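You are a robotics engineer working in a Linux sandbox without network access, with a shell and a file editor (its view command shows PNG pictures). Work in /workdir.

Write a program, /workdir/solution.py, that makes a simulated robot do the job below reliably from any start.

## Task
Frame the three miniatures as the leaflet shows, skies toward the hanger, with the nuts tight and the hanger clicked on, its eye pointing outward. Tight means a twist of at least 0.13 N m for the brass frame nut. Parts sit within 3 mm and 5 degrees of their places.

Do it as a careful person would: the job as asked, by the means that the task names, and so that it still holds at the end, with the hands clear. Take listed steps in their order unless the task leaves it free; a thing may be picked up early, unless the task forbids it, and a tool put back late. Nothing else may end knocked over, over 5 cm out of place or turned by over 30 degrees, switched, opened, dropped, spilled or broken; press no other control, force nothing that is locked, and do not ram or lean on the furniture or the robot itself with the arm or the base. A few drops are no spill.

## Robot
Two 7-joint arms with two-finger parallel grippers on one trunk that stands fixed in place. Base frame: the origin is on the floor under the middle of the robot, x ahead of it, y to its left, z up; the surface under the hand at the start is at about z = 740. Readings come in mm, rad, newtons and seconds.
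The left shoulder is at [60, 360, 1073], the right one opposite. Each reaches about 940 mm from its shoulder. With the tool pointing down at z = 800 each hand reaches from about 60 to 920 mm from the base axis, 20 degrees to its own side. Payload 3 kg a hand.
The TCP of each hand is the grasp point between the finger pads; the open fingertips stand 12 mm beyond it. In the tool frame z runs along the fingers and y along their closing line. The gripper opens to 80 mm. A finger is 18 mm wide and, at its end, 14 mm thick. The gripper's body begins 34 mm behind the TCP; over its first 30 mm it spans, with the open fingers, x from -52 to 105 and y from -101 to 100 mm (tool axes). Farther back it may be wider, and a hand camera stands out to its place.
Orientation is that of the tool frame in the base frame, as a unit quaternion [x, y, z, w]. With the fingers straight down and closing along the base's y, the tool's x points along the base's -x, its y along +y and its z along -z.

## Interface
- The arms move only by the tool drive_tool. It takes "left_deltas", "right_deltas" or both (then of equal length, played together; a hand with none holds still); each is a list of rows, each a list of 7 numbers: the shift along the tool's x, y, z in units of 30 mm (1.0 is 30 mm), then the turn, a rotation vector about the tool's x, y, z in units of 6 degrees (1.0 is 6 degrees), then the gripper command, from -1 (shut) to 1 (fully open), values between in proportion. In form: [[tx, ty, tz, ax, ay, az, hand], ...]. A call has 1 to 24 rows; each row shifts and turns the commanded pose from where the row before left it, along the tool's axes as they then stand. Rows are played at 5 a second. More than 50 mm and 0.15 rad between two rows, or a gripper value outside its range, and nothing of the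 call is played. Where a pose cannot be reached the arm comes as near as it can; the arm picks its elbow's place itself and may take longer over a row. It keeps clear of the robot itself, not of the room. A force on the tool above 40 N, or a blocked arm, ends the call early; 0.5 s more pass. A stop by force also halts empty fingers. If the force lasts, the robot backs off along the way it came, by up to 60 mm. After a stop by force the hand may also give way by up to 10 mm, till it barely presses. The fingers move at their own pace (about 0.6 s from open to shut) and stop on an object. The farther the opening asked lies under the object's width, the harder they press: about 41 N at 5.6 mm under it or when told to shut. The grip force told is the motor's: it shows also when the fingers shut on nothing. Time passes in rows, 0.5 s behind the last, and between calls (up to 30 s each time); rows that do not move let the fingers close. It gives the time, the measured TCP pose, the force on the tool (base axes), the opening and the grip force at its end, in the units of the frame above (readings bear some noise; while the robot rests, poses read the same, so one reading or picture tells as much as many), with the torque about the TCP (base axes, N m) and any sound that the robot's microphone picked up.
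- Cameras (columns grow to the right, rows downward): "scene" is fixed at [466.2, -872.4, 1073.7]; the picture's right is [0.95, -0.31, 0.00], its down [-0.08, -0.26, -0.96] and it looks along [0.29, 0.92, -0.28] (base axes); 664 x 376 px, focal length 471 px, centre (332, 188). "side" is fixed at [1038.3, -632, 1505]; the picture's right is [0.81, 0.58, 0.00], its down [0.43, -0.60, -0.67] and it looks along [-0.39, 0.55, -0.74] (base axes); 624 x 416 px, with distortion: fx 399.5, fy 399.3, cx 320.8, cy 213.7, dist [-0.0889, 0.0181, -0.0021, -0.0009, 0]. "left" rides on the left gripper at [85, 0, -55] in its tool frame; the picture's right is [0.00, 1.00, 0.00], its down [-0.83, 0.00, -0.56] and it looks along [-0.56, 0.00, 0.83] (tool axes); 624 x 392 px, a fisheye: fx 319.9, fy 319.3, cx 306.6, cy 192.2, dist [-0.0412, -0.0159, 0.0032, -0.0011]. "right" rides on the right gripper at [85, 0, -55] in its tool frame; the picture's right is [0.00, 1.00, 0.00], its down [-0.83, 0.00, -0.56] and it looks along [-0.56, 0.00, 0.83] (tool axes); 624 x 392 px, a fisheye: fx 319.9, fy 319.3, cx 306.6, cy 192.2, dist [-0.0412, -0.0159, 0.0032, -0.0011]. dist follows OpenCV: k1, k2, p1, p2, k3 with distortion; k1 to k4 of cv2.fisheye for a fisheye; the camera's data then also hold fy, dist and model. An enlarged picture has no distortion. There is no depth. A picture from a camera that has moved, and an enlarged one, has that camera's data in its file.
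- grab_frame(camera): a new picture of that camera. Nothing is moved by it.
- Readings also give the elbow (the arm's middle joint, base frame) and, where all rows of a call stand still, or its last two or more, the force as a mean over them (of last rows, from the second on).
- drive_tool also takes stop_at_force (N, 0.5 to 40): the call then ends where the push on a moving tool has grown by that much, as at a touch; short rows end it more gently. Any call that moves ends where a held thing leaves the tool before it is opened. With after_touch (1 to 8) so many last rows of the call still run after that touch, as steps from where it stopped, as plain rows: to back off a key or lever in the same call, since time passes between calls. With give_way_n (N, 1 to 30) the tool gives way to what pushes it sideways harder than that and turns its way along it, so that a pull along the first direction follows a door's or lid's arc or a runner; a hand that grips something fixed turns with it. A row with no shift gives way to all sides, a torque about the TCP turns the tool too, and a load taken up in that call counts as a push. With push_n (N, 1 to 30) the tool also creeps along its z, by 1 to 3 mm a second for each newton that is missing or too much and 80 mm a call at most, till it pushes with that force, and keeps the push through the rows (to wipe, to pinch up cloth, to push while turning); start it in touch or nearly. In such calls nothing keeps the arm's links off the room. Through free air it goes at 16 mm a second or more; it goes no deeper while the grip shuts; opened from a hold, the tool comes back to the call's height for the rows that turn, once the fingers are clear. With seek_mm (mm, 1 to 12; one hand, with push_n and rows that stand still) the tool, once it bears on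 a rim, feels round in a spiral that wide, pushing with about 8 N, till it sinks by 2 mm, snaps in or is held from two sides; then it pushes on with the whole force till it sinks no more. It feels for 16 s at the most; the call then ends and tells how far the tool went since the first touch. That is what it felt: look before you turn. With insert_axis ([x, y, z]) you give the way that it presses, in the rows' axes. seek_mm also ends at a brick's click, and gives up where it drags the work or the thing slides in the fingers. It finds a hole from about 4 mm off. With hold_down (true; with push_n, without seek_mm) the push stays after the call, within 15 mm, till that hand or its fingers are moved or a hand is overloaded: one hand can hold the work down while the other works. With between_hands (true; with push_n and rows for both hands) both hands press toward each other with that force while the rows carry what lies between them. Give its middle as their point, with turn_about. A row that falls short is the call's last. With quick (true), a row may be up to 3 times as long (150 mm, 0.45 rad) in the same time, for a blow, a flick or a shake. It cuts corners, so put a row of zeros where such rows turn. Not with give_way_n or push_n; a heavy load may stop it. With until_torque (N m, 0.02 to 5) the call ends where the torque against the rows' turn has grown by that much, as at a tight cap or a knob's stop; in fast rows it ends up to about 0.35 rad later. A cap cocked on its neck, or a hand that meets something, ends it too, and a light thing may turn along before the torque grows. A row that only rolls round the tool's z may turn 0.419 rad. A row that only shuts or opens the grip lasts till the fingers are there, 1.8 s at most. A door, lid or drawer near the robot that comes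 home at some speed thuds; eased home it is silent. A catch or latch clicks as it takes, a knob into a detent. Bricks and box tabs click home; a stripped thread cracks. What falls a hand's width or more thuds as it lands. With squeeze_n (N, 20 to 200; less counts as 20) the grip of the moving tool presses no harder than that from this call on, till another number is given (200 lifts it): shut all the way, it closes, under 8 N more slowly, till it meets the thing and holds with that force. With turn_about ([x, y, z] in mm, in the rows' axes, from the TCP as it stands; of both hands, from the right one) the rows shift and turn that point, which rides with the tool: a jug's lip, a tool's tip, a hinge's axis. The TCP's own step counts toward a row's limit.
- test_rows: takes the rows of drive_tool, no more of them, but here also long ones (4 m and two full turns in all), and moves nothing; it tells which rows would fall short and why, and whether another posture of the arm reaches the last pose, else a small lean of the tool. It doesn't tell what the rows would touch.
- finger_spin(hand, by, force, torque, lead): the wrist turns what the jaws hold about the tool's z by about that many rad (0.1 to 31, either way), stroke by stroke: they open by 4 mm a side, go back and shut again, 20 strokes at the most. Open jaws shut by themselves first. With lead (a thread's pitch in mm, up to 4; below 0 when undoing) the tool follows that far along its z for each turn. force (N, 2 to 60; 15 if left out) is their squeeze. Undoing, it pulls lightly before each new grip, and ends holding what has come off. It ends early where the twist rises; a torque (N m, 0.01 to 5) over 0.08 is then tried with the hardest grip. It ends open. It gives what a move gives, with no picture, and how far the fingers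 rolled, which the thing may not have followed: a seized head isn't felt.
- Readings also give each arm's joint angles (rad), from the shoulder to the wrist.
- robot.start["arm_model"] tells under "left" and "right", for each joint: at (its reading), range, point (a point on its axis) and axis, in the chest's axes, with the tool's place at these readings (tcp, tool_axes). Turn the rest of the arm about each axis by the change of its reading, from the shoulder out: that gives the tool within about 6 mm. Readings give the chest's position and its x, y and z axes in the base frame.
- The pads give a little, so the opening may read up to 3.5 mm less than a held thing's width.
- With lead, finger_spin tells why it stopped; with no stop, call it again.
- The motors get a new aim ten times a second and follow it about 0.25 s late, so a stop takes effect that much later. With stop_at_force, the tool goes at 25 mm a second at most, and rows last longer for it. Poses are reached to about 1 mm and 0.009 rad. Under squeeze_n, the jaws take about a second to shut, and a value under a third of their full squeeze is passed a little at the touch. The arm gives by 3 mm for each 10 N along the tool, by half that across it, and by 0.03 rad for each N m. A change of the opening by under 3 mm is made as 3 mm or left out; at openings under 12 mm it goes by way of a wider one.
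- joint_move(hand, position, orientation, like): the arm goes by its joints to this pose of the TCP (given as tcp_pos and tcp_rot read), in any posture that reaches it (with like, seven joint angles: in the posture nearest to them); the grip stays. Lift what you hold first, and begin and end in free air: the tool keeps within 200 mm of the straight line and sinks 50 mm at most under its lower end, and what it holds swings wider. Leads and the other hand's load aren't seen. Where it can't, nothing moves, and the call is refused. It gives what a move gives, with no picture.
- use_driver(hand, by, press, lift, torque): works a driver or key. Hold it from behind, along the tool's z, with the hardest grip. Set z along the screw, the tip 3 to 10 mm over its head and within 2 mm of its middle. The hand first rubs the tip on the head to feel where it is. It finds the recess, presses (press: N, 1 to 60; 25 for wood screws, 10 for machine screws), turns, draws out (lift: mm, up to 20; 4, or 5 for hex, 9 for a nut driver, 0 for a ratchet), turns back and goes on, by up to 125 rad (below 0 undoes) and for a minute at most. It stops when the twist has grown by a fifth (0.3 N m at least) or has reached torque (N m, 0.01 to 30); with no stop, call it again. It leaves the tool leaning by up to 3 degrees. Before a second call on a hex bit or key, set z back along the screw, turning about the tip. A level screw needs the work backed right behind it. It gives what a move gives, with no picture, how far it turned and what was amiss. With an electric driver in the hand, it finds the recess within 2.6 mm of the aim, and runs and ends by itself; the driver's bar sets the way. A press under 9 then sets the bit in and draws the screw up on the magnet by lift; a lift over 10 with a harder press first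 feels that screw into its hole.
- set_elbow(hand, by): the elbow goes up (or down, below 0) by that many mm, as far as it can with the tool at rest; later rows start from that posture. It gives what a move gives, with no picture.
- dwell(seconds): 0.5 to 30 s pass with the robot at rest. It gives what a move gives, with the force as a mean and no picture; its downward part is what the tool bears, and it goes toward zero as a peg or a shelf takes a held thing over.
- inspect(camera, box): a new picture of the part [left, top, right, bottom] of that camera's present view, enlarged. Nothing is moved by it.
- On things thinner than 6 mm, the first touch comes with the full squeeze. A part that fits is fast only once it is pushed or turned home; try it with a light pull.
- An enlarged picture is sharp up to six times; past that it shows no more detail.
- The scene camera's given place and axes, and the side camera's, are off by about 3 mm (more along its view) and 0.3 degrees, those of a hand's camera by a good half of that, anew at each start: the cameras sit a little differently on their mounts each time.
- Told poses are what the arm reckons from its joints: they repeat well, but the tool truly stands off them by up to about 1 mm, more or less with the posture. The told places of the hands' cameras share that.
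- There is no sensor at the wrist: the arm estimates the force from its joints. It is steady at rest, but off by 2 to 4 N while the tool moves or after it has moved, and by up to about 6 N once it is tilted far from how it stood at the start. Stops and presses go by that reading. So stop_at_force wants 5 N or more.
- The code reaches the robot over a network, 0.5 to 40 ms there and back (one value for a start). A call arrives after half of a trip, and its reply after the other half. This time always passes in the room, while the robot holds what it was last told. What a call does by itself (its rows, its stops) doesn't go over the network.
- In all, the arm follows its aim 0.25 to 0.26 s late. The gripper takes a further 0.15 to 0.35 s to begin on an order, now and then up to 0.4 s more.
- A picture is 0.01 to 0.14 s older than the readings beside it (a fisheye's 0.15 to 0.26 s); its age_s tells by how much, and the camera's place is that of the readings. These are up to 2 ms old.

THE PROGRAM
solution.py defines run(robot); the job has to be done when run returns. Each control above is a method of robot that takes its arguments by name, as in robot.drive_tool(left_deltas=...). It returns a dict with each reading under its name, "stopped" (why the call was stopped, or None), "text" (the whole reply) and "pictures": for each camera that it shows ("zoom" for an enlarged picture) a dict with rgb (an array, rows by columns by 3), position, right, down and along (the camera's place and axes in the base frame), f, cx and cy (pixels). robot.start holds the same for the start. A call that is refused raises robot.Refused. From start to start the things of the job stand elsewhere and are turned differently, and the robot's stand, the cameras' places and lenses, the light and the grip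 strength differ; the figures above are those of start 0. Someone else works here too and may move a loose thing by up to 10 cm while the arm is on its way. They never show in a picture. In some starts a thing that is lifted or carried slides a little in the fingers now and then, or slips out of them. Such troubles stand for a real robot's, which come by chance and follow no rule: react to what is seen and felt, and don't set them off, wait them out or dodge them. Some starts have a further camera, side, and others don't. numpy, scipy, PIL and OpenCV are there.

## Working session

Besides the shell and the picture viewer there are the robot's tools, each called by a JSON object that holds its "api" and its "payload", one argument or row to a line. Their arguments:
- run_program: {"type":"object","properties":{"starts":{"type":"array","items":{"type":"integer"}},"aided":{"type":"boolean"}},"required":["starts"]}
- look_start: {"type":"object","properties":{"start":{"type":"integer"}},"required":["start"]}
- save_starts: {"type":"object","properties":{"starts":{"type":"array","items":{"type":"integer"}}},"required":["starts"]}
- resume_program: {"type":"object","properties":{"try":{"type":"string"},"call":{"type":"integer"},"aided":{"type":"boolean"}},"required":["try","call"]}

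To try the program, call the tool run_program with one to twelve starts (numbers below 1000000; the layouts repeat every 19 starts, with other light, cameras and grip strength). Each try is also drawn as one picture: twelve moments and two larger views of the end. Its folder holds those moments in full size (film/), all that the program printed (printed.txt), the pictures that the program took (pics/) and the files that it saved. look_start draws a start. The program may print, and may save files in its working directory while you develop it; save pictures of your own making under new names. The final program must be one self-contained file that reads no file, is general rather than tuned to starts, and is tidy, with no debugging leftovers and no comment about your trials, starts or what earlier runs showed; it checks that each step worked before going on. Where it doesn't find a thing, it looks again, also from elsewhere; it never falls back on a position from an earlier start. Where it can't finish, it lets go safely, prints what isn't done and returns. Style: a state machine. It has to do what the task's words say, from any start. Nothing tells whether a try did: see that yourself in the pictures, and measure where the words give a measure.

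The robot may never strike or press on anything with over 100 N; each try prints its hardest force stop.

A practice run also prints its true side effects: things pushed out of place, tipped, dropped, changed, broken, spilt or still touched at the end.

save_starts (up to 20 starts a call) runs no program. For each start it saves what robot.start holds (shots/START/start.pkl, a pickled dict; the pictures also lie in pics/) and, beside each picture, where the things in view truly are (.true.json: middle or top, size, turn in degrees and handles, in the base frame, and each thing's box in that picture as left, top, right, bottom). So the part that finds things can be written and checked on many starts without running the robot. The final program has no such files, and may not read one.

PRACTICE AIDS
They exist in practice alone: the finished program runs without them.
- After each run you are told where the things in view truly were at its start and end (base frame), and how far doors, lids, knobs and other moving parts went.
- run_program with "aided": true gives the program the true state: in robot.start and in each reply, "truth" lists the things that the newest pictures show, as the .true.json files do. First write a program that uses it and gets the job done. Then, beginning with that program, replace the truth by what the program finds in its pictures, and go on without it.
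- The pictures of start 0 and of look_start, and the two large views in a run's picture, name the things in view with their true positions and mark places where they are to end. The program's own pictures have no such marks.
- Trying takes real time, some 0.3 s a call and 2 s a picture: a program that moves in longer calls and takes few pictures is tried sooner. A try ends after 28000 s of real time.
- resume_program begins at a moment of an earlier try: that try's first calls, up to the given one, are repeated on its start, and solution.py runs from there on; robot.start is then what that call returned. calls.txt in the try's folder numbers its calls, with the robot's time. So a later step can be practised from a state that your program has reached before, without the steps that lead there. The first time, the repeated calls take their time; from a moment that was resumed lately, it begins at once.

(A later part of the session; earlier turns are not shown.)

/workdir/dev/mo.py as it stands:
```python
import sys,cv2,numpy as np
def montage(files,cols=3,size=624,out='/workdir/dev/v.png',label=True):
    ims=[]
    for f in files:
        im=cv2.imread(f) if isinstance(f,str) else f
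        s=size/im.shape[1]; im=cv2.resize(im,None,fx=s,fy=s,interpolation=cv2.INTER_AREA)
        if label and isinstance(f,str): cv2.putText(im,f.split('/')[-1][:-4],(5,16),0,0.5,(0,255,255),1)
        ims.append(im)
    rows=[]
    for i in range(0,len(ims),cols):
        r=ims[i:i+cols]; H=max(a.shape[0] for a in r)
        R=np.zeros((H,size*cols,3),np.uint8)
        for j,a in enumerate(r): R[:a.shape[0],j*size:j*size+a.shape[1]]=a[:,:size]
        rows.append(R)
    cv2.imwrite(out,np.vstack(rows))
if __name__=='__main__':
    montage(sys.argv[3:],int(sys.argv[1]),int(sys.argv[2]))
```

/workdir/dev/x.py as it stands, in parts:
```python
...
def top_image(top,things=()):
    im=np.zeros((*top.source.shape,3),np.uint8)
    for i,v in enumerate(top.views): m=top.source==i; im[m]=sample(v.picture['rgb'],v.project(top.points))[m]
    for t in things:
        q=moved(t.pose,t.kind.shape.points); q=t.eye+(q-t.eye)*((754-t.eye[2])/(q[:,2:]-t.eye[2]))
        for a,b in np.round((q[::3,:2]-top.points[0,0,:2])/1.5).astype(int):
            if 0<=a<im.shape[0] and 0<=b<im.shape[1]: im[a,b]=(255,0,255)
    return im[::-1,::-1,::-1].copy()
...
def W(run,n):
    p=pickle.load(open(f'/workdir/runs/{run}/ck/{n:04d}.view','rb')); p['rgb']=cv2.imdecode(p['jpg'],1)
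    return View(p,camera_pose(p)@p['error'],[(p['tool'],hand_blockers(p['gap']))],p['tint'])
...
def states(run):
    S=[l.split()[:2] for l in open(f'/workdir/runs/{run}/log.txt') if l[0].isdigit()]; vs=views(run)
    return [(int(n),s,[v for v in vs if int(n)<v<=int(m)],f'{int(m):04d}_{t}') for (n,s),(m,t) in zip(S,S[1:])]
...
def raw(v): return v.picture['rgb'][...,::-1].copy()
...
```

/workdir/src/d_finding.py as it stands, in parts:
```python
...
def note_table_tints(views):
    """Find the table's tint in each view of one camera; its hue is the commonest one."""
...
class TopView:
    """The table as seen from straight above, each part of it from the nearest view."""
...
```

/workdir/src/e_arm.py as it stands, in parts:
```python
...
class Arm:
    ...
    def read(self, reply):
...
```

```bash
cd /workdir && cat src/e_arm.py; cat dev/x.py; cat dev/e12.py; cat dev/build.sh; cat dev/lg.sh
```

```text
# ------------------------------------------------------------------ an arm

class Setback(Exception):
    """A step went wrong; the job goes on from a fresh look, for the lost thing if there is one."""

    def __init__(self, reason, lost=None):
        super().__init__(reason)
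        self.lost = lost


@dataclass
class Load:
    kind: Kind
    pose: np.ndarray  # in the tool's axes
    gap: float        # between the fingers that hold it


class Arm:
    """One arm with its gripper and camera. The aim is the pose last commanded."""
    WRIST, WRIST_OFFSET = 207, 88

    def __init__(self, robot, name):
        start = robot.start
        self.robot, self.name, self.side = robot, name, 1 if name == "left" else -1
        self.shoulder = start["chest position"] + np.dot(start["arm_model"][name]["point"][0], start["chest axes"])
        self.load = self.table_tint = None
        self.heard = ""
        self.read(start)
        self.aim, self.opening = self.pose, OPEN
        self.lens = start["pictures"][name]
        self.mount, self.mount_error = inverse(self.pose) @ camera_pose(self.lens), np.eye(4)
        self.parking = tool_pose(420, 530 * self.side, TABLE + 260)

    def read(self, reply):
        self.pose = shift(*reply[f"{self.name}_tcp_pos"])
        self.pose[:3, :3] = Rotation.from_quat(reply[f"{self.name}_tcp_rot"]).as_matrix()
        self.gap = reply[f"{self.name}_finger_gap"]
        self.joints = np.degrees(reply[f"{self.name}_joint angles"])
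        self.force, self.torque = np.array(reply[f"{self.name}_ft_force"]), reply[f"{self.name}_torque"]
        self.heard += "".join(line for line in reply["text"].splitlines() if line.startswith("heard"))
        self.stopped = reply["stopped"] or ""
        if "now the measured one" in self.stopped:
            self.aim = self.pose
        if self.load and ("left the tool" in self.stopped or self.gap < self.load.gap - 8):
            lost, self.load, self.aim = Thing(self.load.kind, self.pose @ self.load.pose), None, self.pose
            raise Setback(f"the {lost.kind.name} slipped out of the fingers", lost)

    # reach

    def stretch(self, pose):
        """The distance from the shoulder to the wrist; the straight arm spans 719."""
        offset = moved(inverse(pose), self.shoulder)
        return np.hypot(offset[2] + self.WRIST, np.hypot(*offset[:2]) - self.WRIST_OFFSET)

    def easy_yaw(self, pose):
        """The yaw that leaves the last joint in the middle of its range."""
        x, y, _ = pose[:3, 3] - self.shoulder
        return np.degrees(np.arctan2(y, x)) - 45 * self.side

    def reaches(self, pose, spare):
        return (230 < self.stretch(pose) < 716 - spare and self.side * pose[1, 3] > spare - 290
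                and abs(wrapped(yaw_of(pose) - self.easy_yaw(pose))) < 154 - spare)

    def within_reach(self, pose):
        """The pose, drawn toward the shoulder if the arm is too short for it."""
        way = (self.shoulder - pose[:3, 3])[:2]
        return shift(*way / np.hypot(*way) * 1.2 * max(0, self.stretch(pose) - 708)) @ pose

    def effort(self, pose):
        return 0.15 * max(0, self.stretch(pose) - 650) + 0.02 * abs(wrapped(yaw_of(pose) - self.easy_yaw(pose)))

    def coordinates(self, pose, roll):
        """Place, lean and yaw of a pose; of all turns of that yaw, the one nearest to the roll."""
        axis = np.cross(pose[:3, 2], (0, 0, 1))
        lean = axis * lean_of(pose) / (np.linalg.norm(axis) + 1e-9)
        near = self.easy_yaw(pose) + roll
        return np.array([*pose[:3, 3], *lean[:2], near + wrapped(yaw_of(turn(*-lean) @ pose) - near)])

    def path(self, start, goal, step):
        """The poses, one to a row, on the straight way between two poses."""
        turning = abs(wrapped(yaw_of(goal) - yaw_of(start))) > 3
        first = self.coordinates(start, self.side * (self.joints[6] + 45))
        last = self.coordinates(goal, 0 if turning else first[5] - self.easy_yaw(goal))
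        way = last - first
        rows = int(max(np.linalg.norm(way[:3]) / step, (np.hypot(*way[3:5]) + abs(way[5])) / 8)) + 1
        return [shift(*c[:3]) @ turn(*c[3:5]) @ turn(z=c[5]) @ FINGERS_DOWN
                for c in np.linspace(first, last, rows + 1)[1:]]

    # motion

    def play(self, poses, **options):
        """Drive through the poses; tells whether nothing stopped the arm."""
        for first in range(0, len(poses), 24):
            rows = []
            for pose in poses[first:first + 24]:
                step, self.aim = inverse(self.aim) @ pose, pose
                rows.append(np.r_[step[:3, 3] / 30, rotation_vector(step) / 6, 2 * self.opening / OPEN - 1].tolist())
            self.read(self.robot.drive_tool(**{f"{self.name}_deltas": rows}, **options))
            if self.stopped:
                return False
        return True

    def is_at(self, pose, distance, angle):
        miss = inverse(pose) @ self.pose
        return np.linalg.norm(miss[:3, 3]) < distance and np.linalg.norm(rotation_vector(miss)) < angle

    def move(self, *goals, step=35):
        """Go through free air by way of the goals, and come to rest at the last."""
        poses = [pose for leg in zip((self.aim, *goals), goals) for pose in self.path(*leg, step)]
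        if not self.play(poses + poses[-1:] * 2) or not self.is_at(goals[-1], 12, 4):
            self.aim = self.pose
            raise Setback(f"the {self.name} arm fell short of its goal ({self.stopped or 'out of reach'})")
        if not self.is_at(goals[-1], 2.5, 1.2):
            self.aim = self.pose
            self.play([goals[-1]] * 3)

    def settle(self, goal, tolerance):
        """Come down on the goal in small hops, until the joints' friction is made up for."""
        self.move(shift(z=6) @ goal, shift(z=2) @ goal, goal)
        for attempt in range(10):
            miss, twist = self.pose[:3, 3] - goal[:3, 3], wrapped(yaw_of(self.pose) - yaw_of(goal))
            lever = self.load.kind.radius if self.load else 30
            if max(*np.abs(miss[:2]), min(lever, 76) * np.radians(abs(twist))) < tolerance * (1 + attempt / 8):
                break
            self.aim = shift(*goal[:3, 3] + 0.7 * miss) @ turn(z=0.7 * twist) @ shift(*-goal[:3, 3]) @ goal
            aside = shift(0, 3, 5) @ goal @ turn(z=1.5)
            self.play([aside, aside, shift(z=2) @ goal, goal, goal, goal])
        log("settle", attempt, miss, twist)  # DEV

    def lower(self, z, step, force=5):
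        """Go straight down to that height, or until the hand meets something; tells if it did."""
        for _ in range(3):
            start, before = self.aim, self.pose[2, 3]
            poses = self.path(start, shift(z=z - before) @ start, step)
            if not self.play(poses + poses[-1:], stop_at_force=force):
                asked = "as much as was asked" in self.stopped
                self.aim = shift(z=self.pose[2, 3] - start[2, 3]) @ start if asked else self.pose
                return True
            if self.pose[2, 3] < z + 0.25:
                break
        return False

    def lift(self):
        """Go straight up, gently at first."""
        self.move(*(shift(z=z) @ self.aim for z in (3, 8, 18)), self.within_reach(shift(z=30) @ self.aim), step=20)

    def is_wound(self):
        """Whether the upper arm has twisted so far, move by move, that it loses reach."""
        return abs(self.joints[2]) > 80

    def unwind(self):
        if self.is_wound():
            pose = {"position": self.aim[:3, 3].tolist(),
                    "orientation": Rotation.from_matrix(self.aim[:3, :3]).as_quat().tolist()}
            with contextlib.suppress(self.robot.Refused):
                like = list(self.robot.start[f"{self.name}_joint angles"])
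                self.read(self.robot.joint_move(hand=self.name, like=like, **pose))
            log("unwind", self.joints)  # DEV

    def grip(self, opening):
        self.opening = min(opening, OPEN)
        self.play([self.aim] * 2)

    def spin(self, **options):
        self.load = None
        self.read(self.robot.finger_spin(hand=self.name, **options))
        self.aim, self.opening = self.pose, self.gap

    def wring(self, enough):
        """Turn a knob with the hardest grip, till its twist is enough or the fingers have slid round
        it; gives the twist that it withstood."""
        opening, twists = self.opening, [0.0] * 3
        self.grip(0)
        while len(twists) < 23 and np.mean(sorted(twists)[-3:]) < enough:
            self.play([self.aim @ turn(z=5)] * 2)
            twists.append(self.torque[2])
        self.grip(opening)
        log("wring", np.mean(sorted(twists)[-3:]), len(twists) - 3, np.mean(twists[3:]))  # DEV
        return np.mean(sorted(twists)[-3:])

    # sight

    def picture(self, points=None):
        """The camera's whole picture, or the part of it that holds the points, enlarged."""
        if points is None:
            return self.robot.grab_frame(camera=self.name)["pictures"][self.name]
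        rays = moved(inverse(self.pose @ self.mount @ self.mount_error), points)
        slopes = np.clip(rays[:, :2] / np.maximum(rays[:, 2:], 10), -1.2, 1.2)
        frame = [(x, y, 1) for y in (slopes[:, 1].min(), slopes[:, 1].max())
                 for x in (slopes[:, 0].min(), slopes[:, 0].max())]
        (us, vs), (height, width, _) = fisheye_pixels(np.array(frame), self.lens).T, self.lens["rgb"].shape
        part = max(*us[::2], 0), max(*vs[:2], 0), min(*us[1::2], width), min(*vs[2:], height)
        return self.robot.inspect(camera=self.name, box=[round(edge) for edge in part])["pictures"]["zoom"]

    def look(self, points=None):
        picture = self.picture(points)
        return View(picture, camera_pose(picture) @ self.mount_error, [(self.pose, hand_blockers(self.gap))],
                    self.table_tint)

    def calibrate(self):
        """Find how the camera sits on its mount from where it sees the fingers; tells if it did."""
        view = View(self.picture(moved(self.pose, corners(box(20, 120, (-25, 14))))), self.mount)
        fit = find_pose(view, finger_shape(self.gap), np.eye(4), (6, 6, 6, 0, 0, 0), (2, 2, 2, 0.2, 0.2, 0.2))
        log("calibrate", self.name, fit.support, fit.pose[:3, 3], rotation_vector(fit.pose))  # DEV
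        if fit.support > 0.7:
            self.mount_error = inverse(fit.pose @ self.mount) @ self.mount
        return fit.support > 0.7
import sys,pickle,glob,time,functools,os; sys.path.insert(0,'/workdir/dev')
for f in sorted(glob.glob('/workdir/src/*.py')): exec(compile(open(f).read(),f,'exec'))
from mo import montage
def log(*a): print(*[round(float(x),2) if isinstance(x,float) else x for x in a])
np.set_printoptions(precision=2,suppress=True,linewidth=170)
_w=open('/workdir/dev/w.py').read(); exec(_w[_w.index('def L(f)'):_w.index('def bundle')])
@functools.cache
def corr(run,hand):
    p=L(f'{run}/fin80_{hand}' if run.startswith('006') else f'{run}/fin{hand}')
    v=View(p,p['mount']); sh=finger_shape(p['gap'])
    P=search_pose(v,sh,np.eye(4),[6,6,6,0,0,0]); P=search_pose(v,sh,P,[1,1,1,0,0,0]); f=fit_pose(v,sh,P,[2,2,2,.2,.2,.2],4)
    assert f.support>.7,(run,hand,f.support)
    return inverse(p['mount'])@inverse(f.pose)@p['mount']
def V(n):
    p=L(n); return View(p,camera_pose(p)@corr(n.split('/')[0],p['hand']),[(p['tool'],hand_blockers(p['gap']))])
def bundle(make,par,free,obs,iters=4,prior=1.0,reach=3.0):
    p0=dict(par)
    for it in range(iters):
        sh=make(par); A=np.eye(len(free))/prior**2; b=-A@np.array([par[k]-p0[k] for k in free]); sup=[]; D=[]
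        for k in free:
            d=make({**par,k:par[k]+1e-3}).points
            D.append(d if d.shape==sh.points.shape else 2*sh.points-make({**par,k:par[k]-1e-3}).points)
        for o in obs:
            v,pose,fr=o[:3]; f=fit_pose(v,sh,pose,fr,reach); sup.append(f.support); o[3:]=[f]
            ch=visible_edges(v,sh,f.pose); px,n,m=edge_geometry(v,sh,f.pose,ch); off,s=edge_offsets(v,px,n,reach)
            Jp=np.einsum('pk,pkj->pj',n,m); Jg=np.stack([((v.project(moved(f.pose,d[ch]))-px)*n).sum(1)*1e3 for d in D],1)
            w=s*np.clip(1-(off/(reach*1.2 if it<iters-2 else reach*.7))**2,0,1)**2
            H=Jp.T@(Jp*w[:,None])+np.diag(1/np.maximum(fr,1e-3)**2); C=Jp.T@(Jg*w[:,None])
            A+=Jg.T@(Jg*w[:,None])-C.T@np.linalg.solve(H,C); b+=Jg.T@(w*off)
        for k,x in zip(free,np.linalg.solve(A,b)): par[k]+=float(x)
    print({k:round(par[k],2) for k in free},'support',np.mean(sup).round(2),np.min(sup).round(2))
    return make(par)
def near_truth(v,name):
    c=[t for t in v.picture['truth'] if t['name'].endswith(name)]; tcp=v.picture['tool'][:3,3]
    t=min(c,key=lambda t:np.hypot(*(t['centre']-tcp)[:2]))
    P=lying(*t['centre'][:2],t['foot_top_z'][0],t['yaw']+90*(name!='rail'))
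    return P@shift(-15) if name=='back' else P
R7=[f'007_start{s}' for s in (15,34,53,72)]; R8=[f'008_start{s}' for s in (15,34,53)]; R6=[f'006_start{s}' for s in S10]
def search_pose(v,sh,P,spans): return search_poses(v,sh,P,np.array(spans,float),1)[0]
def survey_views(r):
    out=[]
    for h in ('left','right'):
        vs=[V(f'{r}/sv_{h}{i}') for i in range(4)]; note_table_tints(vs)
        out+=vs
    return out
def true_things(T):
    out=[]
    for t in T:
        k=[k for k in KINDS if k.name.split()[0] in t['name'].split()[0:1] and 'mini' in k.name or t['name'].endswith(k.name) or (t['name']=='frame back' and k is FRAME)][0]
        out.append(Thing(k,lying(*t['centre'][:2],t['foot_top_z'][0],t['yaw']+90*(k is not RAIL))@shift(-15*(k is FRAME)),None))
    return out
def top_image(top,things=()):
    im=np.zeros((*top.source.shape,3),np.uint8)
    for i,v in enumerate(top.views): m=top.source==i; im[m]=sample(v.picture['rgb'],v.project(top.points))[m]
    for t in things:
        q=moved(t.pose,t.kind.shape.points); q=t.eye+(q-t.eye)*((754-t.eye[2])/(q[:,2:]-t.eye[2]))
        for a,b in np.round((q[::3,:2]-top.points[0,0,:2])/1.5).astype(int):
            if 0<=a<im.shape[0] and 0<=b<im.shape[1]: im[a,b]=(255,0,255)
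    return im[::-1,::-1,::-1].copy()
_w=open('/workdir/dev/wrap.py').read(); exec(_w[_w.index('def kind_named'):_w.index('def log(')]+_w[_w.index('def restore'):_w.index('_picture =')])
def W(run,n):
    p=pickle.load(open(f'/workdir/runs/{run}/ck/{n:04d}.view','rb')); p['rgb']=cv2.imdecode(p['jpg'],1)
    return View(p,camera_pose(p)@p['error'],[(p['tool'],hand_blockers(p['gap']))],p['tint'])
def views(run): return sorted(int(f[-9:-5]) for f in glob.glob(f'/workdir/runs/{run}/ck/*.view'))
def states(run):
    S=[l.split()[:2] for l in open(f'/workdir/runs/{run}/log.txt') if l[0].isdigit()]; vs=views(run)
    return [(int(n),s,[v for v in vs if int(n)<v<=int(m)],f'{int(m):04d}_{t}') for (n,s),(m,t) in zip(S,S[1:])]
def JOB(run,n,s=None): return restore(f'/workdir/runs/{run}/ck/{n:04d}_{s}.pkl' if s else f'/workdir/runs/{run}/ck/{n}.pkl')
def raw(v): return v.picture['rgb'][...,::-1].copy()
def drops(runs):
    out=[]
    for r in runs:
        for l in open(f'/workdir/runs/{r}/log.txt'):
            if 'DROP' in l: n,ns,P=eval(l.split('DROP')[1]); out.append((r,kind_named(n),ns,np.array(P)))
    return out
R17=[os.path.basename(d) for d in sorted(glob.glob('/workdir/runs/017_*'))]
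_play = Arm.play
def play(self, poses, **options):
    if 'rng' not in DEV:
        DEV['rng'] = np.random.default_rng(int(abs(self.robot.start['left_tcp_pos'][0] * 10 + self.robot.start['right_tcp_pos'][1] * 1000)) + SEED)
    rng = DEV['rng']
    if not self.load or options or apart(poses[0], poses[-1]) < 60 or rng.random() > CHANCE.get(self.load.kind.name, CHANCE['']) or DEV.get('dropped') == DEV['seated']:
        return _play(self, poses, **options)
    DEV['dropped'] = DEV['seated']
    while len(poses) > 18: _play(self, poses[:8]); poses = poses[8:]
    j = len(poses) - 1 - int(rng.integers(0, min(len(poses), 11)))
    rows = []; poses = (poses + poses[-1:] * 3)[:j + 4]
    for n, pose in enumerate(poses):
        step, self.aim = inverse(self.aim) @ pose, pose
        rows.append(np.r_[step[:3, 3] / 30, rotation_vector(step) / 6, -1 if n < j else min(1, 2 * (self.load.gap + 5) / OPEN - 1)].tolist())
    log('INJECT', self.load.kind.name)
    self.read(self.robot.drive_tool(**{f'{self.name}_deltas': rows}))
    return _play(self, [self.aim] * 2)
Arm.play = play
def hook(job, state): DEV['seated'] = len(job.scene.seated)
SEED, CHANCE = 0, {'': 0.35, 'hanger': 0.8, 'nut': 0.45}
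#!/bin/bash
# build.sh [extra files]: practice build; build.sh final: clean build
cd /workdir
if [ "$1" = final ]; then cat src/*.py | grep -v '# DEV$' > solution.py; else cat src/*.py dev/wrap.py "$@" > solution.py; fi
python3 -c "import ast;ast.parse(open('/workdir/solution.py').read())"; wc -l solution.py
#!/bin/bash
# lg.sh run from to : compact log
awk -v a=${2:-0} -v b=${3:-9999} '/^[0-9]/{n=$1; if(n>=a&&n<=b) printf "\n%s %s%s", $1,$2,$3; next} n>=a&&n<=b{gsub(/ +/," "); gsub(/\[ /,"["); gsub(/ \]/,"]"); printf " |%s", substr($0,1,'${4:-170}')}' /workdir/runs/$1/log.txt | grep '|'
```

```bash
cd /workdir && for s in 6 21; do echo == $s; grep -n "SETBACK\|INJECT" runs/019_start$s/log.txt | cut -c1-90 | awk '{printf "%s; ", $0}' | sed 's/  */ /g' | cut -c1-2500; echo; done; cat dev/tsv.py
```

```text
== 6
15: INJECT pink miniature; 16: SETBACK the pink miniature slipped out of the fingers; 48: INJECT blue miniature; 49: SETBACK the blue miniature slipped out of the fingers; 81: INJECT orange miniature; 82: SETBACK the orange miniature slipped out of the fingers; 118: INJECT spacer; 119: SETBACK the spacer slipped out of the fingers; 151: INJECT spacer; 152: SETBACK the spacer slipped out of the fingers; 163: SETBACK the fingers landed on something beside the spacer; 176: SETBACK the spacer slipped out of the fingers; 208: INJECT spacer; 209: SETBACK the spacer slipped out of the fingers; 236: SETBACK the pane is not where it was seen; 249: SETBACK the pane is not where it was seen; 305: SETBACK the pane slipped out of the fingers; 317: SETBACK the pane is not where it was seen; 329: SETBACK the pane is not where it was seen; 342: SETBACK the pane is not where it was seen; 356: SETBACK the pane is not where it was seen; 369: SETBACK the pane is not where it was seen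; 380: SETBACK the work makes no headway; 407: SETBACK the pane is not where it was seen; 416: SETBACK the pane is not where it was seen; 432: SETBACK the pane is not where it was seen; 441: SETBACK the pane is not where it was seen; 446: SETBACK the work makes no headway; 454: SETBACK the pane is not where it was seen; 481: SETBACK the pane is not where it was seen; 

== 21
24: INJECT nut; 25: SETBACK the nut slipped out of the fingers; 201: INJECT pane; 202: SETBACK the pane slipped out of the fingers; 213: SETBACK the fingers landed on something beside the rail; 221: SETBACK the pane is not where it was seen; 229: SETBACK the pane is not where it was seen; 244: SETBACK the fingers landed on something beside the pane; 257: SETBACK there is no room to put the rail down; 265: SETBACK the work makes no headway; 273: SETBACK the pane is not where it was seen; 281: SETBACK the pane is not where it was seen; 330: INJECT bar; 331: SETBACK the bar slipped out of the fingers; 363: INJECT bar; 364: SETBACK the bar slipped out of the fingers; 396: INJECT bar; 397: SETBACK the bar slipped out of the fingers; 439: INJECT bar; 440: SETBACK the bar slipped out of the fingers; 559: INJECT nut; 560: SETBACK the nut slipped out of the fingers; 607: SETBACK the nut slipped out of the fingers; 686: INJECT hanger; 687: SETBACK the hanger slipped out of the fingers; 695: SETBACK the hanger is not where it was seen; 

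exec(open('/workdir/dev/x.py').read())
import collections; T=collections.defaultdict(list); F=collections.defaultdict(list)
runs=[os.path.basename(d) for d in sorted(glob.glob('/workdir/runs/01[67]_*'))][int(sys.argv[1])::2]
for r in runs:
    st=[s for s in states(r) if s[1]=='survey'][0]; vs=[W(r,n) for n in st[2]]; note_table_tints(vs[:4]); note_table_tints(vs[4:])
    top=TopView(vs); old=JOB(r,st[3]).scene; loose=[]
    for k in KINDS:
        got=top.find(k,k.count+1,loose) if k is not FRAME else top.find(k,1,[])
        for i,t in enumerate(got):
            ok=any(o.kind is k and apart(o.pose,t.pose)<20 for o in [old.frame]+old.loose)
            (T if ok else F)[k.name].append(round(float(t.merit),2))
            if not ok and i<k.count: print(r,'differs',k.name,t.pose[:3,3],round(t.merit,2))
        if len(got)<k.count: print(r,'lacks',k.name)
        if k is not FRAME: loose+=got[:k.count]
for k in KINDS: print(k.name[:6],'T',sorted(T[k.name])[:4],np.median(T[k.name]),'F',sorted(F[k.name])[-5:])
```

```bash
cd /workdir && sed -n 1,8p runs/019_start6/log.txt | cut -c1-1300; sed -n 228,262p runs/019_start6/log.txt | sed 's/  */ /g' | cut -c1-900; sed -n 296,345p runs/019_start6/log.txt | sed 's/  */ /g'| cut -c1-200
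```

```text
0 prepare [0] t=0 real=0
   calibrate left 0.94 [-0.01 -0.53  0.61] [-0.05  0.01 -0.  ]
   calibrate right 0.96 [ 0.12  0.86 -0.57] [-0.04  0.01 -0.02]
4 survey [0] t=6 real=8
   survey 0.83 ('fram', 725, 150, 743, 0, 0.83) ('rail', 572, 156, 739, 87, 1.19) ('rail', 505, 113, 738, 94, 0.96) ('bar', 602, -292, 739, 30, 1.13) ('bar', 658, -114, 737, 176, 1.12) ('bar', 867, -35, 740, 4, 1.09) ('bar', 758, -206, 741, 93, 1.04) ('pink', 667, 475, 754, 1, 0.97) ('blue', 665, 371, 753, 0, 0.96) ('oran', 669, 560, 752, -1, 0.92) ('spac', 553, 361, 754, 176, 1.15) ('spac', 555, 545, 754, 177, 1.07) ('spac', 554, 460, 754, 0, 1.07) ('pane', 784, 468, 752, 0, 0.95) ('pane', 775, 376, 751, 0, 0.92) ('pane', 679, 359, 750, -90, 0.75) ('nut', 807, -235, 741, 0, 1.27) ('nut', 679, -178, 741, 0, 1.23) ('nut', 558, -129, 741, 0, 1.07) ('nut', 626, 140, 741, 0, 1.05) ('hang', 821, -345, 742, 86, 0.88)
22 plan [0] t=35 real=100
   pick left pink miniature [666.68 475.36 767.09] 0.72 0.0 538.74 0.8 None
22 look [0] t=35 real=100
252 check [5] t=579 real=934
 frame 0.98 [ 0.08 -0.36] 742.28 [-0.11 -0.3 ] -0.02
 check spacer 0.87 [ 0.83 -0.26 -0.06] [0.08 0.4 0.05] 0.12
254 tick_off [5] t=581 real=938
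254 plan [6] t=581 real=938
 pick left pane [678.54 358.79 761.85] -90.3 0.0 540.65 0.8 None
254 look [6] t=581 real=938
 examine pane 0.22 [-31.09 -10.64 18.94] [668.06 389.93 768.58] 9.14
 SETBACK the pane is not where it was seen
256 recover [6] t=585 real=977
257 seek [6] t=596 real=981
 examine pane 0.65 [-0.36 -0.04 -0.21] [779.49 470.37 748.17] 11.54
 examine pane 0.8 [-38.93 7.8 -7.52] [797.66 368.57 733.16] 2.72
261 plan [6] t=600 real=1067
 pick left pane [797.14 342.19 746.52] -89.74 16.5 656.67 -2.5 None
261 look [6] t=600 real=1068
 examine pane 0.78 [ -8.53 -27.12 13.95] [769.87 376.9 745.85] 18.87
263 plan [6] t=630 real=1103
 pick left pane [769.62 377.28 775.54] -2.02 0.0 628.38 -2.5 [ 12.5 -21.65]
263 look [6] t=630 real=1103
 examine pane 0.65 [ 8.04 -5.47 -13.84] [780.01 368. 735.66] 0.68
 SETBACK the pane is not where it was seen
265 recover [6] t=643 real=1143
266 seek [6] t=653 real=1147
 examine pane 0.59 [11.47 -1.1 -2.63] [779.79 471.45 745.71] 16.35
 examine pane 0.57 [-0.62 0.27 0.2 ] [778.07 470.56 749.08] 17.12
 examine pane 0.61 [-0.28 0.03 -0.21] [779.03 376.61 748.46] 17.1
271 seek [6] t=655 real=1261
 examine pane 0.6 [ -2.71 -10.81 3.52] [781. 363.74 750.47] 2.15
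 examine pane 0.62 [-0.36 0.08 0.21] [771.14 381.83 768.41] 31.21
 examine pane 0.67 [-14.71 -0.23 3.4 ] [776.78 468.43 754.28] 24.37
276 seek [6] t=691 real=1373
 examine pane 0.67 [10.28 -0.71 3.31] [785.89 381.47 743.02] 6.76
 examine pane 0.69 [ 17.87 -22.1 -15.39] [785.81 381.22 743.62] 6.43
 examine pane 0.72 [-31.18 18.24 -39.49] [787.17 382.36 740.96] 8.24
323 plan [7] t=875 real=1700
 pick left pane [774.84 376.08 763.63] 0.29 0.0 635.33 0.8 None
323 look [7] t=875 real=1700
 examine pane 0.93 [0.12 0.88 0.99] [774.96 376.96 752.42] 0.31
325 grasp [7] t=877 real=1705
 settle 1 [ 0.1 -0.07 -0.15] -0.15
 grasp 68.0 [ 0.7 -0.07 -0.65] 
331 carry [7] t=888 real=1712
331 align [7] t=888 real=1712
 SETBACK the pane slipped out of the fingers
332 recover [7] t=890 real=1714
334 seek [7] t=893 real=1716
 examine pane 0.73 [-14.77 21.37 -10.38] [732.93 226.05 757.86] 6.86
 examine pane 0.55 [-0.14 -0.07 -0.26] [726.23 149.83 758.35] 0.98
 examine pane 0.7 [-21.38 -14.22 1.54] [711.91 211.37 768.05] 0.84
339 seek [7] t=896 real=1824
 examine pane 0.79 [ 1.35 -0.13 -3.02] [726.98 226.46 756.88] 16.66
342 plan [7] t=928 real=1865
 pick left pane [747.2 227.02 776.43] -0.14 8.75 590.9 0.8 None
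342 look [7] t=928 real=1866
 examine pane 0.75 [-0.98 0.6 -0.82] [726.28 227.02 755.79] 4.76
 SETBACK the pane is not where it was seen
344 recover [7] t=946 real=1882
345 seek [7] t=954 real=1886
 examine pane 0.64 [-1.71 0.34 5.74] [723.86 226.31 765.3 ] 4.34
 examine pane 0.67 [ 0.84 1.57 -3.23] [711.91 213.1 762.39] 8.22
 examine pane 0.63 [ 7.87 11.19 18.41] [712.75 214.17 771.34] 17.57
350 seek [7] t=956 real=1974
 examine pane 0.76 [ 2.39 10.94 46.57] [726.56 238.65 783.95] 62.04
353 plan [7] t=990 real=2014
 pick left pane [725.55 227.39 823.38] -88.02 0.0 592.14 -2.5 [ -0.84 -29.99]
353 look [7] t=990 real=2015
 examine pane 0.72 [ 0.83 -12.77 -18. ] [725.08 228.76 764.26] 5.24
 SETBACK the pane is not where it was seen
355 recover [7] t=1006 real=2039
356 seek [7] t=1015 real=2042
 examine pane 0.72 [-2.31 0.06 -3.4 ] [721.6 226.74 754.5 ] 18.26
 examine pane 0.47 [ 7.37 -0.07 0.21] [738.78 226.69 756.81] 10.32
 examine pane 0.64 [ 6.44 13.84 -0.23] [718.64 215.23 769. ] 1.35
361 seek [7] t=1018 real=2119
 examine pane 0.66 [-11.6 0.62 16.53] [712.57 220.29 755.97] 15.58
 examine pane 0.8 [ 1.16 -1.72 7.51] [724.69 229.65 762.84] 7.86
365 plan [7] t=1050 real=2186
 pick left pane [724.7 229.46 782.16] -0.32 0.0 595.29 0.8 [21.65 12.5 ]
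365 look [7] t=1050 real=2186
 examine pane 0.69 [11.9 15.67 3.28] [712.73 213.73 764.05] 0.55
 SETBACK the pane is not where it was seen
367 recover [7] t=1074 real=2209
368 seek [7] t=1084 real=2214
 examine pane 0.65 [-2.54 0.07 -3.72] [721.14 226.45 754.82] 18.73
```

```bash
cd /workdir && export OMP_NUM_THREADS=1 && cat > /tmp/a.py <<'E'
exec(open('/workdir/dev/x.py').read())
r='019_start6'
st=[s for s in states(r) if s[1]=='survey'][0]; vs=[W(r,n) for n in st[2]]; note_table_tints(vs[:4]); note_table_tints(vs[4:])
top=TopView(vs)
im=top_image(top)
S=states(r)
ims=[im[100:450,150:650]]
for s in S:
    if s[0] in (334,339,342): print(s); ims+=[raw(W(r,n)) for n in s[2][:2]]
montage(ims,3,1500)
E
python3 /tmp/a.py; grep -i "pane" runs/019_start6/*.txt | grep -v "log" | head
```

```text
(334, 'seek', [336, 337, 338, 339], '0339_seek')
(339, 'seek', [341, 342], '0342_plan')
(342, 'plan', [], '0342_look')
(342, 'look', [344], '0344_recover')
runs/019_start6/printed.txt:Setback: the pane is not where it was seen.
runs/019_start6/printed.txt:Setback: the pane is not where it was seen.
runs/019_start6/printed.txt:Setback: the pane slipped out of the fingers.
runs/019_start6/printed.txt:Setback: the pane is not where it was seen.
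runs/019_start6/printed.txt:Setback: the pane is not where it was seen.
runs/019_start6/printed.txt:Setback: the pane is not where it was seen.
runs/019_start6/printed.txt:Setback: the pane is not where it was seen.
runs/019_start6/printed.txt:Setback: the pane is not where it was seen.
runs/019_start6/printed.txt:Setback: the pane is not where it was seen.
runs/019_start6/printed.txt:Setback: the pane is not where it was seen.
```

View /workdir/dev/v.png

```text
read_image /workdir/dev/v.png failed: ret.returncode=1, ret.stderr=b'convert: the picture is 4500x3000 pixels; each side may be at most 4096\n'
```

```bash
cd /workdir && cat dev/mo.py; python3 -c "
import cv2; im=cv2.imread('dev/v.png'); cv2.imwrite('dev/v.png',cv2.resize(im,None,fx=.36,fy=.36,interpolation=cv2.INTER_AREA))"; cat src/c_fitting.py
```

```text
import sys,cv2,numpy as np
def montage(files,cols=3,size=624,out='/workdir/dev/v.png',label=True):
    ims=[]
    for f in files:
        im=cv2.imread(f) if isinstance(f,str) else f
        s=size/im.shape[1]; im=cv2.resize(im,None,fx=s,fy=s,interpolation=cv2.INTER_AREA)
        if label and isinstance(f,str): cv2.putText(im,f.split('/')[-1][:-4],(5,16),0,0.5,(0,255,255),1)
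        ims.append(im)
    rows=[]
    for i in range(0,len(ims),cols):
        r=ims[i:i+cols]; H=max(a.shape[0] for a in r)
        R=np.zeros((H,size*cols,3),np.uint8)
        for j,a in enumerate(r): R[:a.shape[0],j*size:j*size+a.shape[1]]=a[:,:size]
        rows.append(R)
    cv2.imwrite(out,np.vstack(rows))
if __name__=='__main__':
    montage(sys.argv[3:],int(sys.argv[1]),int(sys.argv[2]))
# ------------------------------------------------------------------ pictures

def fisheye_pixels(rays, lens):
    """Where rays, given in the camera's axes, fall in a fisheye picture."""
    sideways = np.hypot(rays[..., 0], rays[..., 1]) + 1e-9
    angle = np.arctan2(sideways, rays[..., 2])
    radius = angle * np.polyval([*lens["dist"][::-1], 1.0], np.minimum(angle, 1.2) ** 2)
    flat = rays[..., :2] * (radius / sideways)[..., None]
    return flat * (lens["f"], lens["fy"]) + (lens["cx"], lens["cy"])


def camera_pose(picture):
    pose = np.eye(4)
    pose[:3] = np.c_[picture["right"], picture["down"], picture["along"], picture["position"]]
    return pose


def sample(image, pixels):
    """The image's values at a two-dimensional array of pixel positions."""
    return cv2.remap(image, pixels.astype(np.float32), None, cv2.INTER_LINEAR,
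                     borderMode=cv2.BORDER_REPLICATE)


def tint_of(rgb):
    """Red and blue against green, which light and shade leave much the same, then the brightness."""
    return np.log(rgb + 8.0) @ np.float32([[1, 0, 0], [-1, -1, 0.3], [0, 1, 0]])


class View:
    """A picture with its camera, and the things known to stand in its way as (pose, boxes)."""

    def __init__(self, picture, pose, blockers=(), table_tint=None):
        self.picture, self.pose, self.blockers, self.table_tint = picture, pose, list(blockers), table_tint
        self.eye = pose[:3, 3]
        self.image = cv2.GaussianBlur(picture["rgb"].astype(np.float32), (0, 0), 0.8)
        self.size = np.array(self.image.shape[1::-1])
        self.slopes = [cv2.Sobel(self.image, -1, *order, scale=1 / 8) for order in ((1, 0), (0, 1))]

    def project(self, points):
        rays, lens = moved(inverse(self.pose), points), self.picture
        if lens.get("model") == "fisheye":
            return fisheye_pixels(rays, lens) - 0.5
        flat = rays[..., :2] / np.maximum(rays[..., 2:], 1e-3)
        return flat * lens["f"] + (lens["cx"] - 0.5, lens["cy"] - 0.5)

    def colours(self, points):
        return sample(self.image, self.project(points)[None])[0]

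    def shows(self, points):
        pixels = self.project(points)
        seen = ((pixels > 3) & (pixels < self.size - 4)).all(axis=1)
        rays = points - self.eye
        seen &= rays @ self.pose[:3, 2] > 0.58 * np.linalg.norm(rays, axis=1)
        for pose, solids in self.blockers:
            seen[seen] = ~hidden(points[seen], self.eye, pose, solids, 0.0)
        return seen


# ------------------------------------------------------------------ fitting edges

@dataclass
class Fit:
    pose: np.ndarray
    support: float      # the share of the visible edges that the picture bears out
    spread: np.ndarray  # how uncertain the shift (mm) and the turn (degrees) remain


def nudge(step):
    return shift(*step[:3]) @ turn(*step[3:])


def facing(shape, eye):
    """Which of a shape's edge points can be seen from an eye given in its own axes."""
    sight = (eye - shape.points)[:, :2]
    seen = np.abs((sight * shape.outward).sum(axis=1)) <= np.sin(np.radians(5)) * np.hypot(*sight.T)
    seen[seen] = ~hidden(shape.points[seen], eye, np.eye(4), shape.solids, -0.02)
    return seen


def visible_edges(view, shape, pose):
    seen = facing(shape, moved(inverse(pose), view.eye))
    seen[seen] = view.shows(moved(pose, shape.points[seen]))
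    return seen


def edge_geometry(view, shape, pose, chosen):
    """Pixels and normals of edge points, and how the pixels move with a nudge of the pose."""
    points = shape.points[chosen]
    pixels = view.project(moved(pose, points))
    along = view.project(moved(pose, points + 0.1 * shape.tangents[chosen])) - pixels
    normals = along[:, ::-1] * (1, -1) / (np.linalg.norm(along, axis=1, keepdims=True) + 1e-9)
    motion = [(view.project(moved(pose @ nudge(step), points)) - pixels) * 100 for step in np.eye(6) / 100]
    return pixels, normals, np.stack(motion, axis=-1)


def edge_offsets(view, pixels, normals, reach):
    """How far along each normal the likeliest edge lies, and how sure that edge is (0 to 1)."""
    steps = np.arange(-reach - 1, reach + 1.1, 0.5)
    line = pixels[:, None] + steps[:, None] * normals[:, None]
    tangents = normals[:, ::-1] * (1, -1)
    slopes = [np.mean([sample(slope, line + aside * tangents[:, None]) for aside in (-3, -1, 1, 3)], axis=0)
              for slope in view.slopes]
    strength, slant = (np.linalg.norm(np.einsum("kpsc,pk->psc", slopes, way), axis=2) for way in (normals, tangents))
    before, peak, after = strength[:, :-2], strength[:, 1:-1], strength[:, 2:]
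    merit = np.sqrt(peak) * np.exp(-0.5 * (steps[1:-1] / reach) ** 2) * ((peak >= before) & (peak > after))
    rows, best = np.arange(len(pixels)), merit.argmax(axis=1)
    before, peak, after = before[rows, best], peak[rows, best], after[rows, best]
    between = 0.25 * (after - before) / np.maximum(2 * peak - before - after, 1e-6)
    sure = np.clip((peak - 1.7 * slant[rows, best + 1] - 0.2) / 1.2, 0, 1) * (merit[rows, best] > 0)
    return steps[best + 1] + np.clip(between, -0.5, 0.5), sure


def search_poses(view, shape, pose, spans, count):
    """The poses, within the spans of a nudge, whose edges lie best on those of the picture."""
    chosen = np.flatnonzero(visible_edges(view, shape, pose))
    if len(chosen) < 8:
        return [pose]
    pixels, normals, motion = edge_geometry(view, shape, pose, chosen[::1 + len(chosen) // 200])
    travel = np.sqrt((motion ** 2).sum(axis=1).mean(axis=0)) * spans
    pitch = 1.5
    while np.prod(2 * np.round(travel / pitch) + 1) > 8000:
        pitch *= 1.15
    counts = np.round(travel / pitch).astype(int)
    axes = [np.arange(-n, n + 1) * span / max(n, 1) for n, span in zip(counts, spans)]
    steps = np.stack(np.meshgrid(*axes, indexing="ij"), axis=-1).reshape(-1, 6)
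    at = (pixels + np.tensordot(steps, motion, (1, 2))).astype(np.float32)
    slope = sum(sample(cv2.GaussianBlur(view.slopes[k], (0, 0), pitch / 2), at)
                * normals[:, k, None].astype(np.float32) for k in (0, 1))
    strength = np.linalg.norm(slope, axis=2)
    remoteness = ((steps / np.maximum(spans, 1e-6)) ** 2).sum(axis=1)
    score = (strength / (strength + 2.5)).mean(axis=1) - 0.01 * remoteness
    found = []
    for _ in range(count):
        best = np.argmax(score)
        found.append(pose @ nudge(steps[best]))
        score[np.abs(at[:, ::8] - at[best, ::8]).max(axis=(1, 2)) < 3 * pitch] = -1
    return found


def fit_pose(view, shape, pose, freedom, reach=3.5):
    """Pull the shape's edges onto those of the picture; freedom is how far each of the six
    coordinates of a nudge is expected to be off."""
    stiffness = np.diag(1 / np.maximum(freedom, 1e-3) ** 2)
    step = np.zeros(6)
    for within in (reach, reach, 0.6 * reach, 2.0, 2.0):
        now = pose @ nudge(step)
        chosen = visible_edges(view, shape, now)
        if chosen.sum() < 8:
            return Fit(pose, 0.0, np.array(freedom, float))
        pixels, normals, motion = edge_geometry(view, shape, now, chosen)
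        offsets, sure = edge_offsets(view, pixels, normals, within)
        effect = np.einsum("pk,pkj->pj", normals, motion)
        change = np.zeros(6)
        for tolerance in np.linspace(1.5 * within, 0.6 * within, 5):
            misses = offsets - effect @ change
            weights = sure * np.clip(1 - (misses / tolerance) ** 2, 0, 1) ** 2
            information = effect.T @ (effect * weights[:, None]) + stiffness
            change = np.linalg.solve(information, effect.T @ (weights * offsets) - stiffness @ step)
        step = step + change
    borne_out, lengthwise = sure * (np.abs(offsets - effect @ change) < 0.9), shape.lengthwise()[chosen]
    support = sum(borne_out[group].sum() / max(group.sum(), 1) for group in (lengthwise, ~lengthwise)) / 2
    return Fit(pose @ nudge(step), float(support), np.sqrt(np.diag(np.linalg.inv(information))))


def find_pose(view, shape, guess, spans, freedom):
    """The best fit at the guess or within the spans round it."""
    best = fit_pose(view, shape, guess, freedom)
    for rough in search_poses(view, shape, guess, np.array(spans, float), 4):
        if best.support > 0.93:
            break
        fine, = search_poses(view, shape, rough, np.divide(spans, 5), 1)
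        fit = fit_pose(view, shape, fine, freedom)
        if fit.support > best.support + 0.02:
            best = fit
    return best
```

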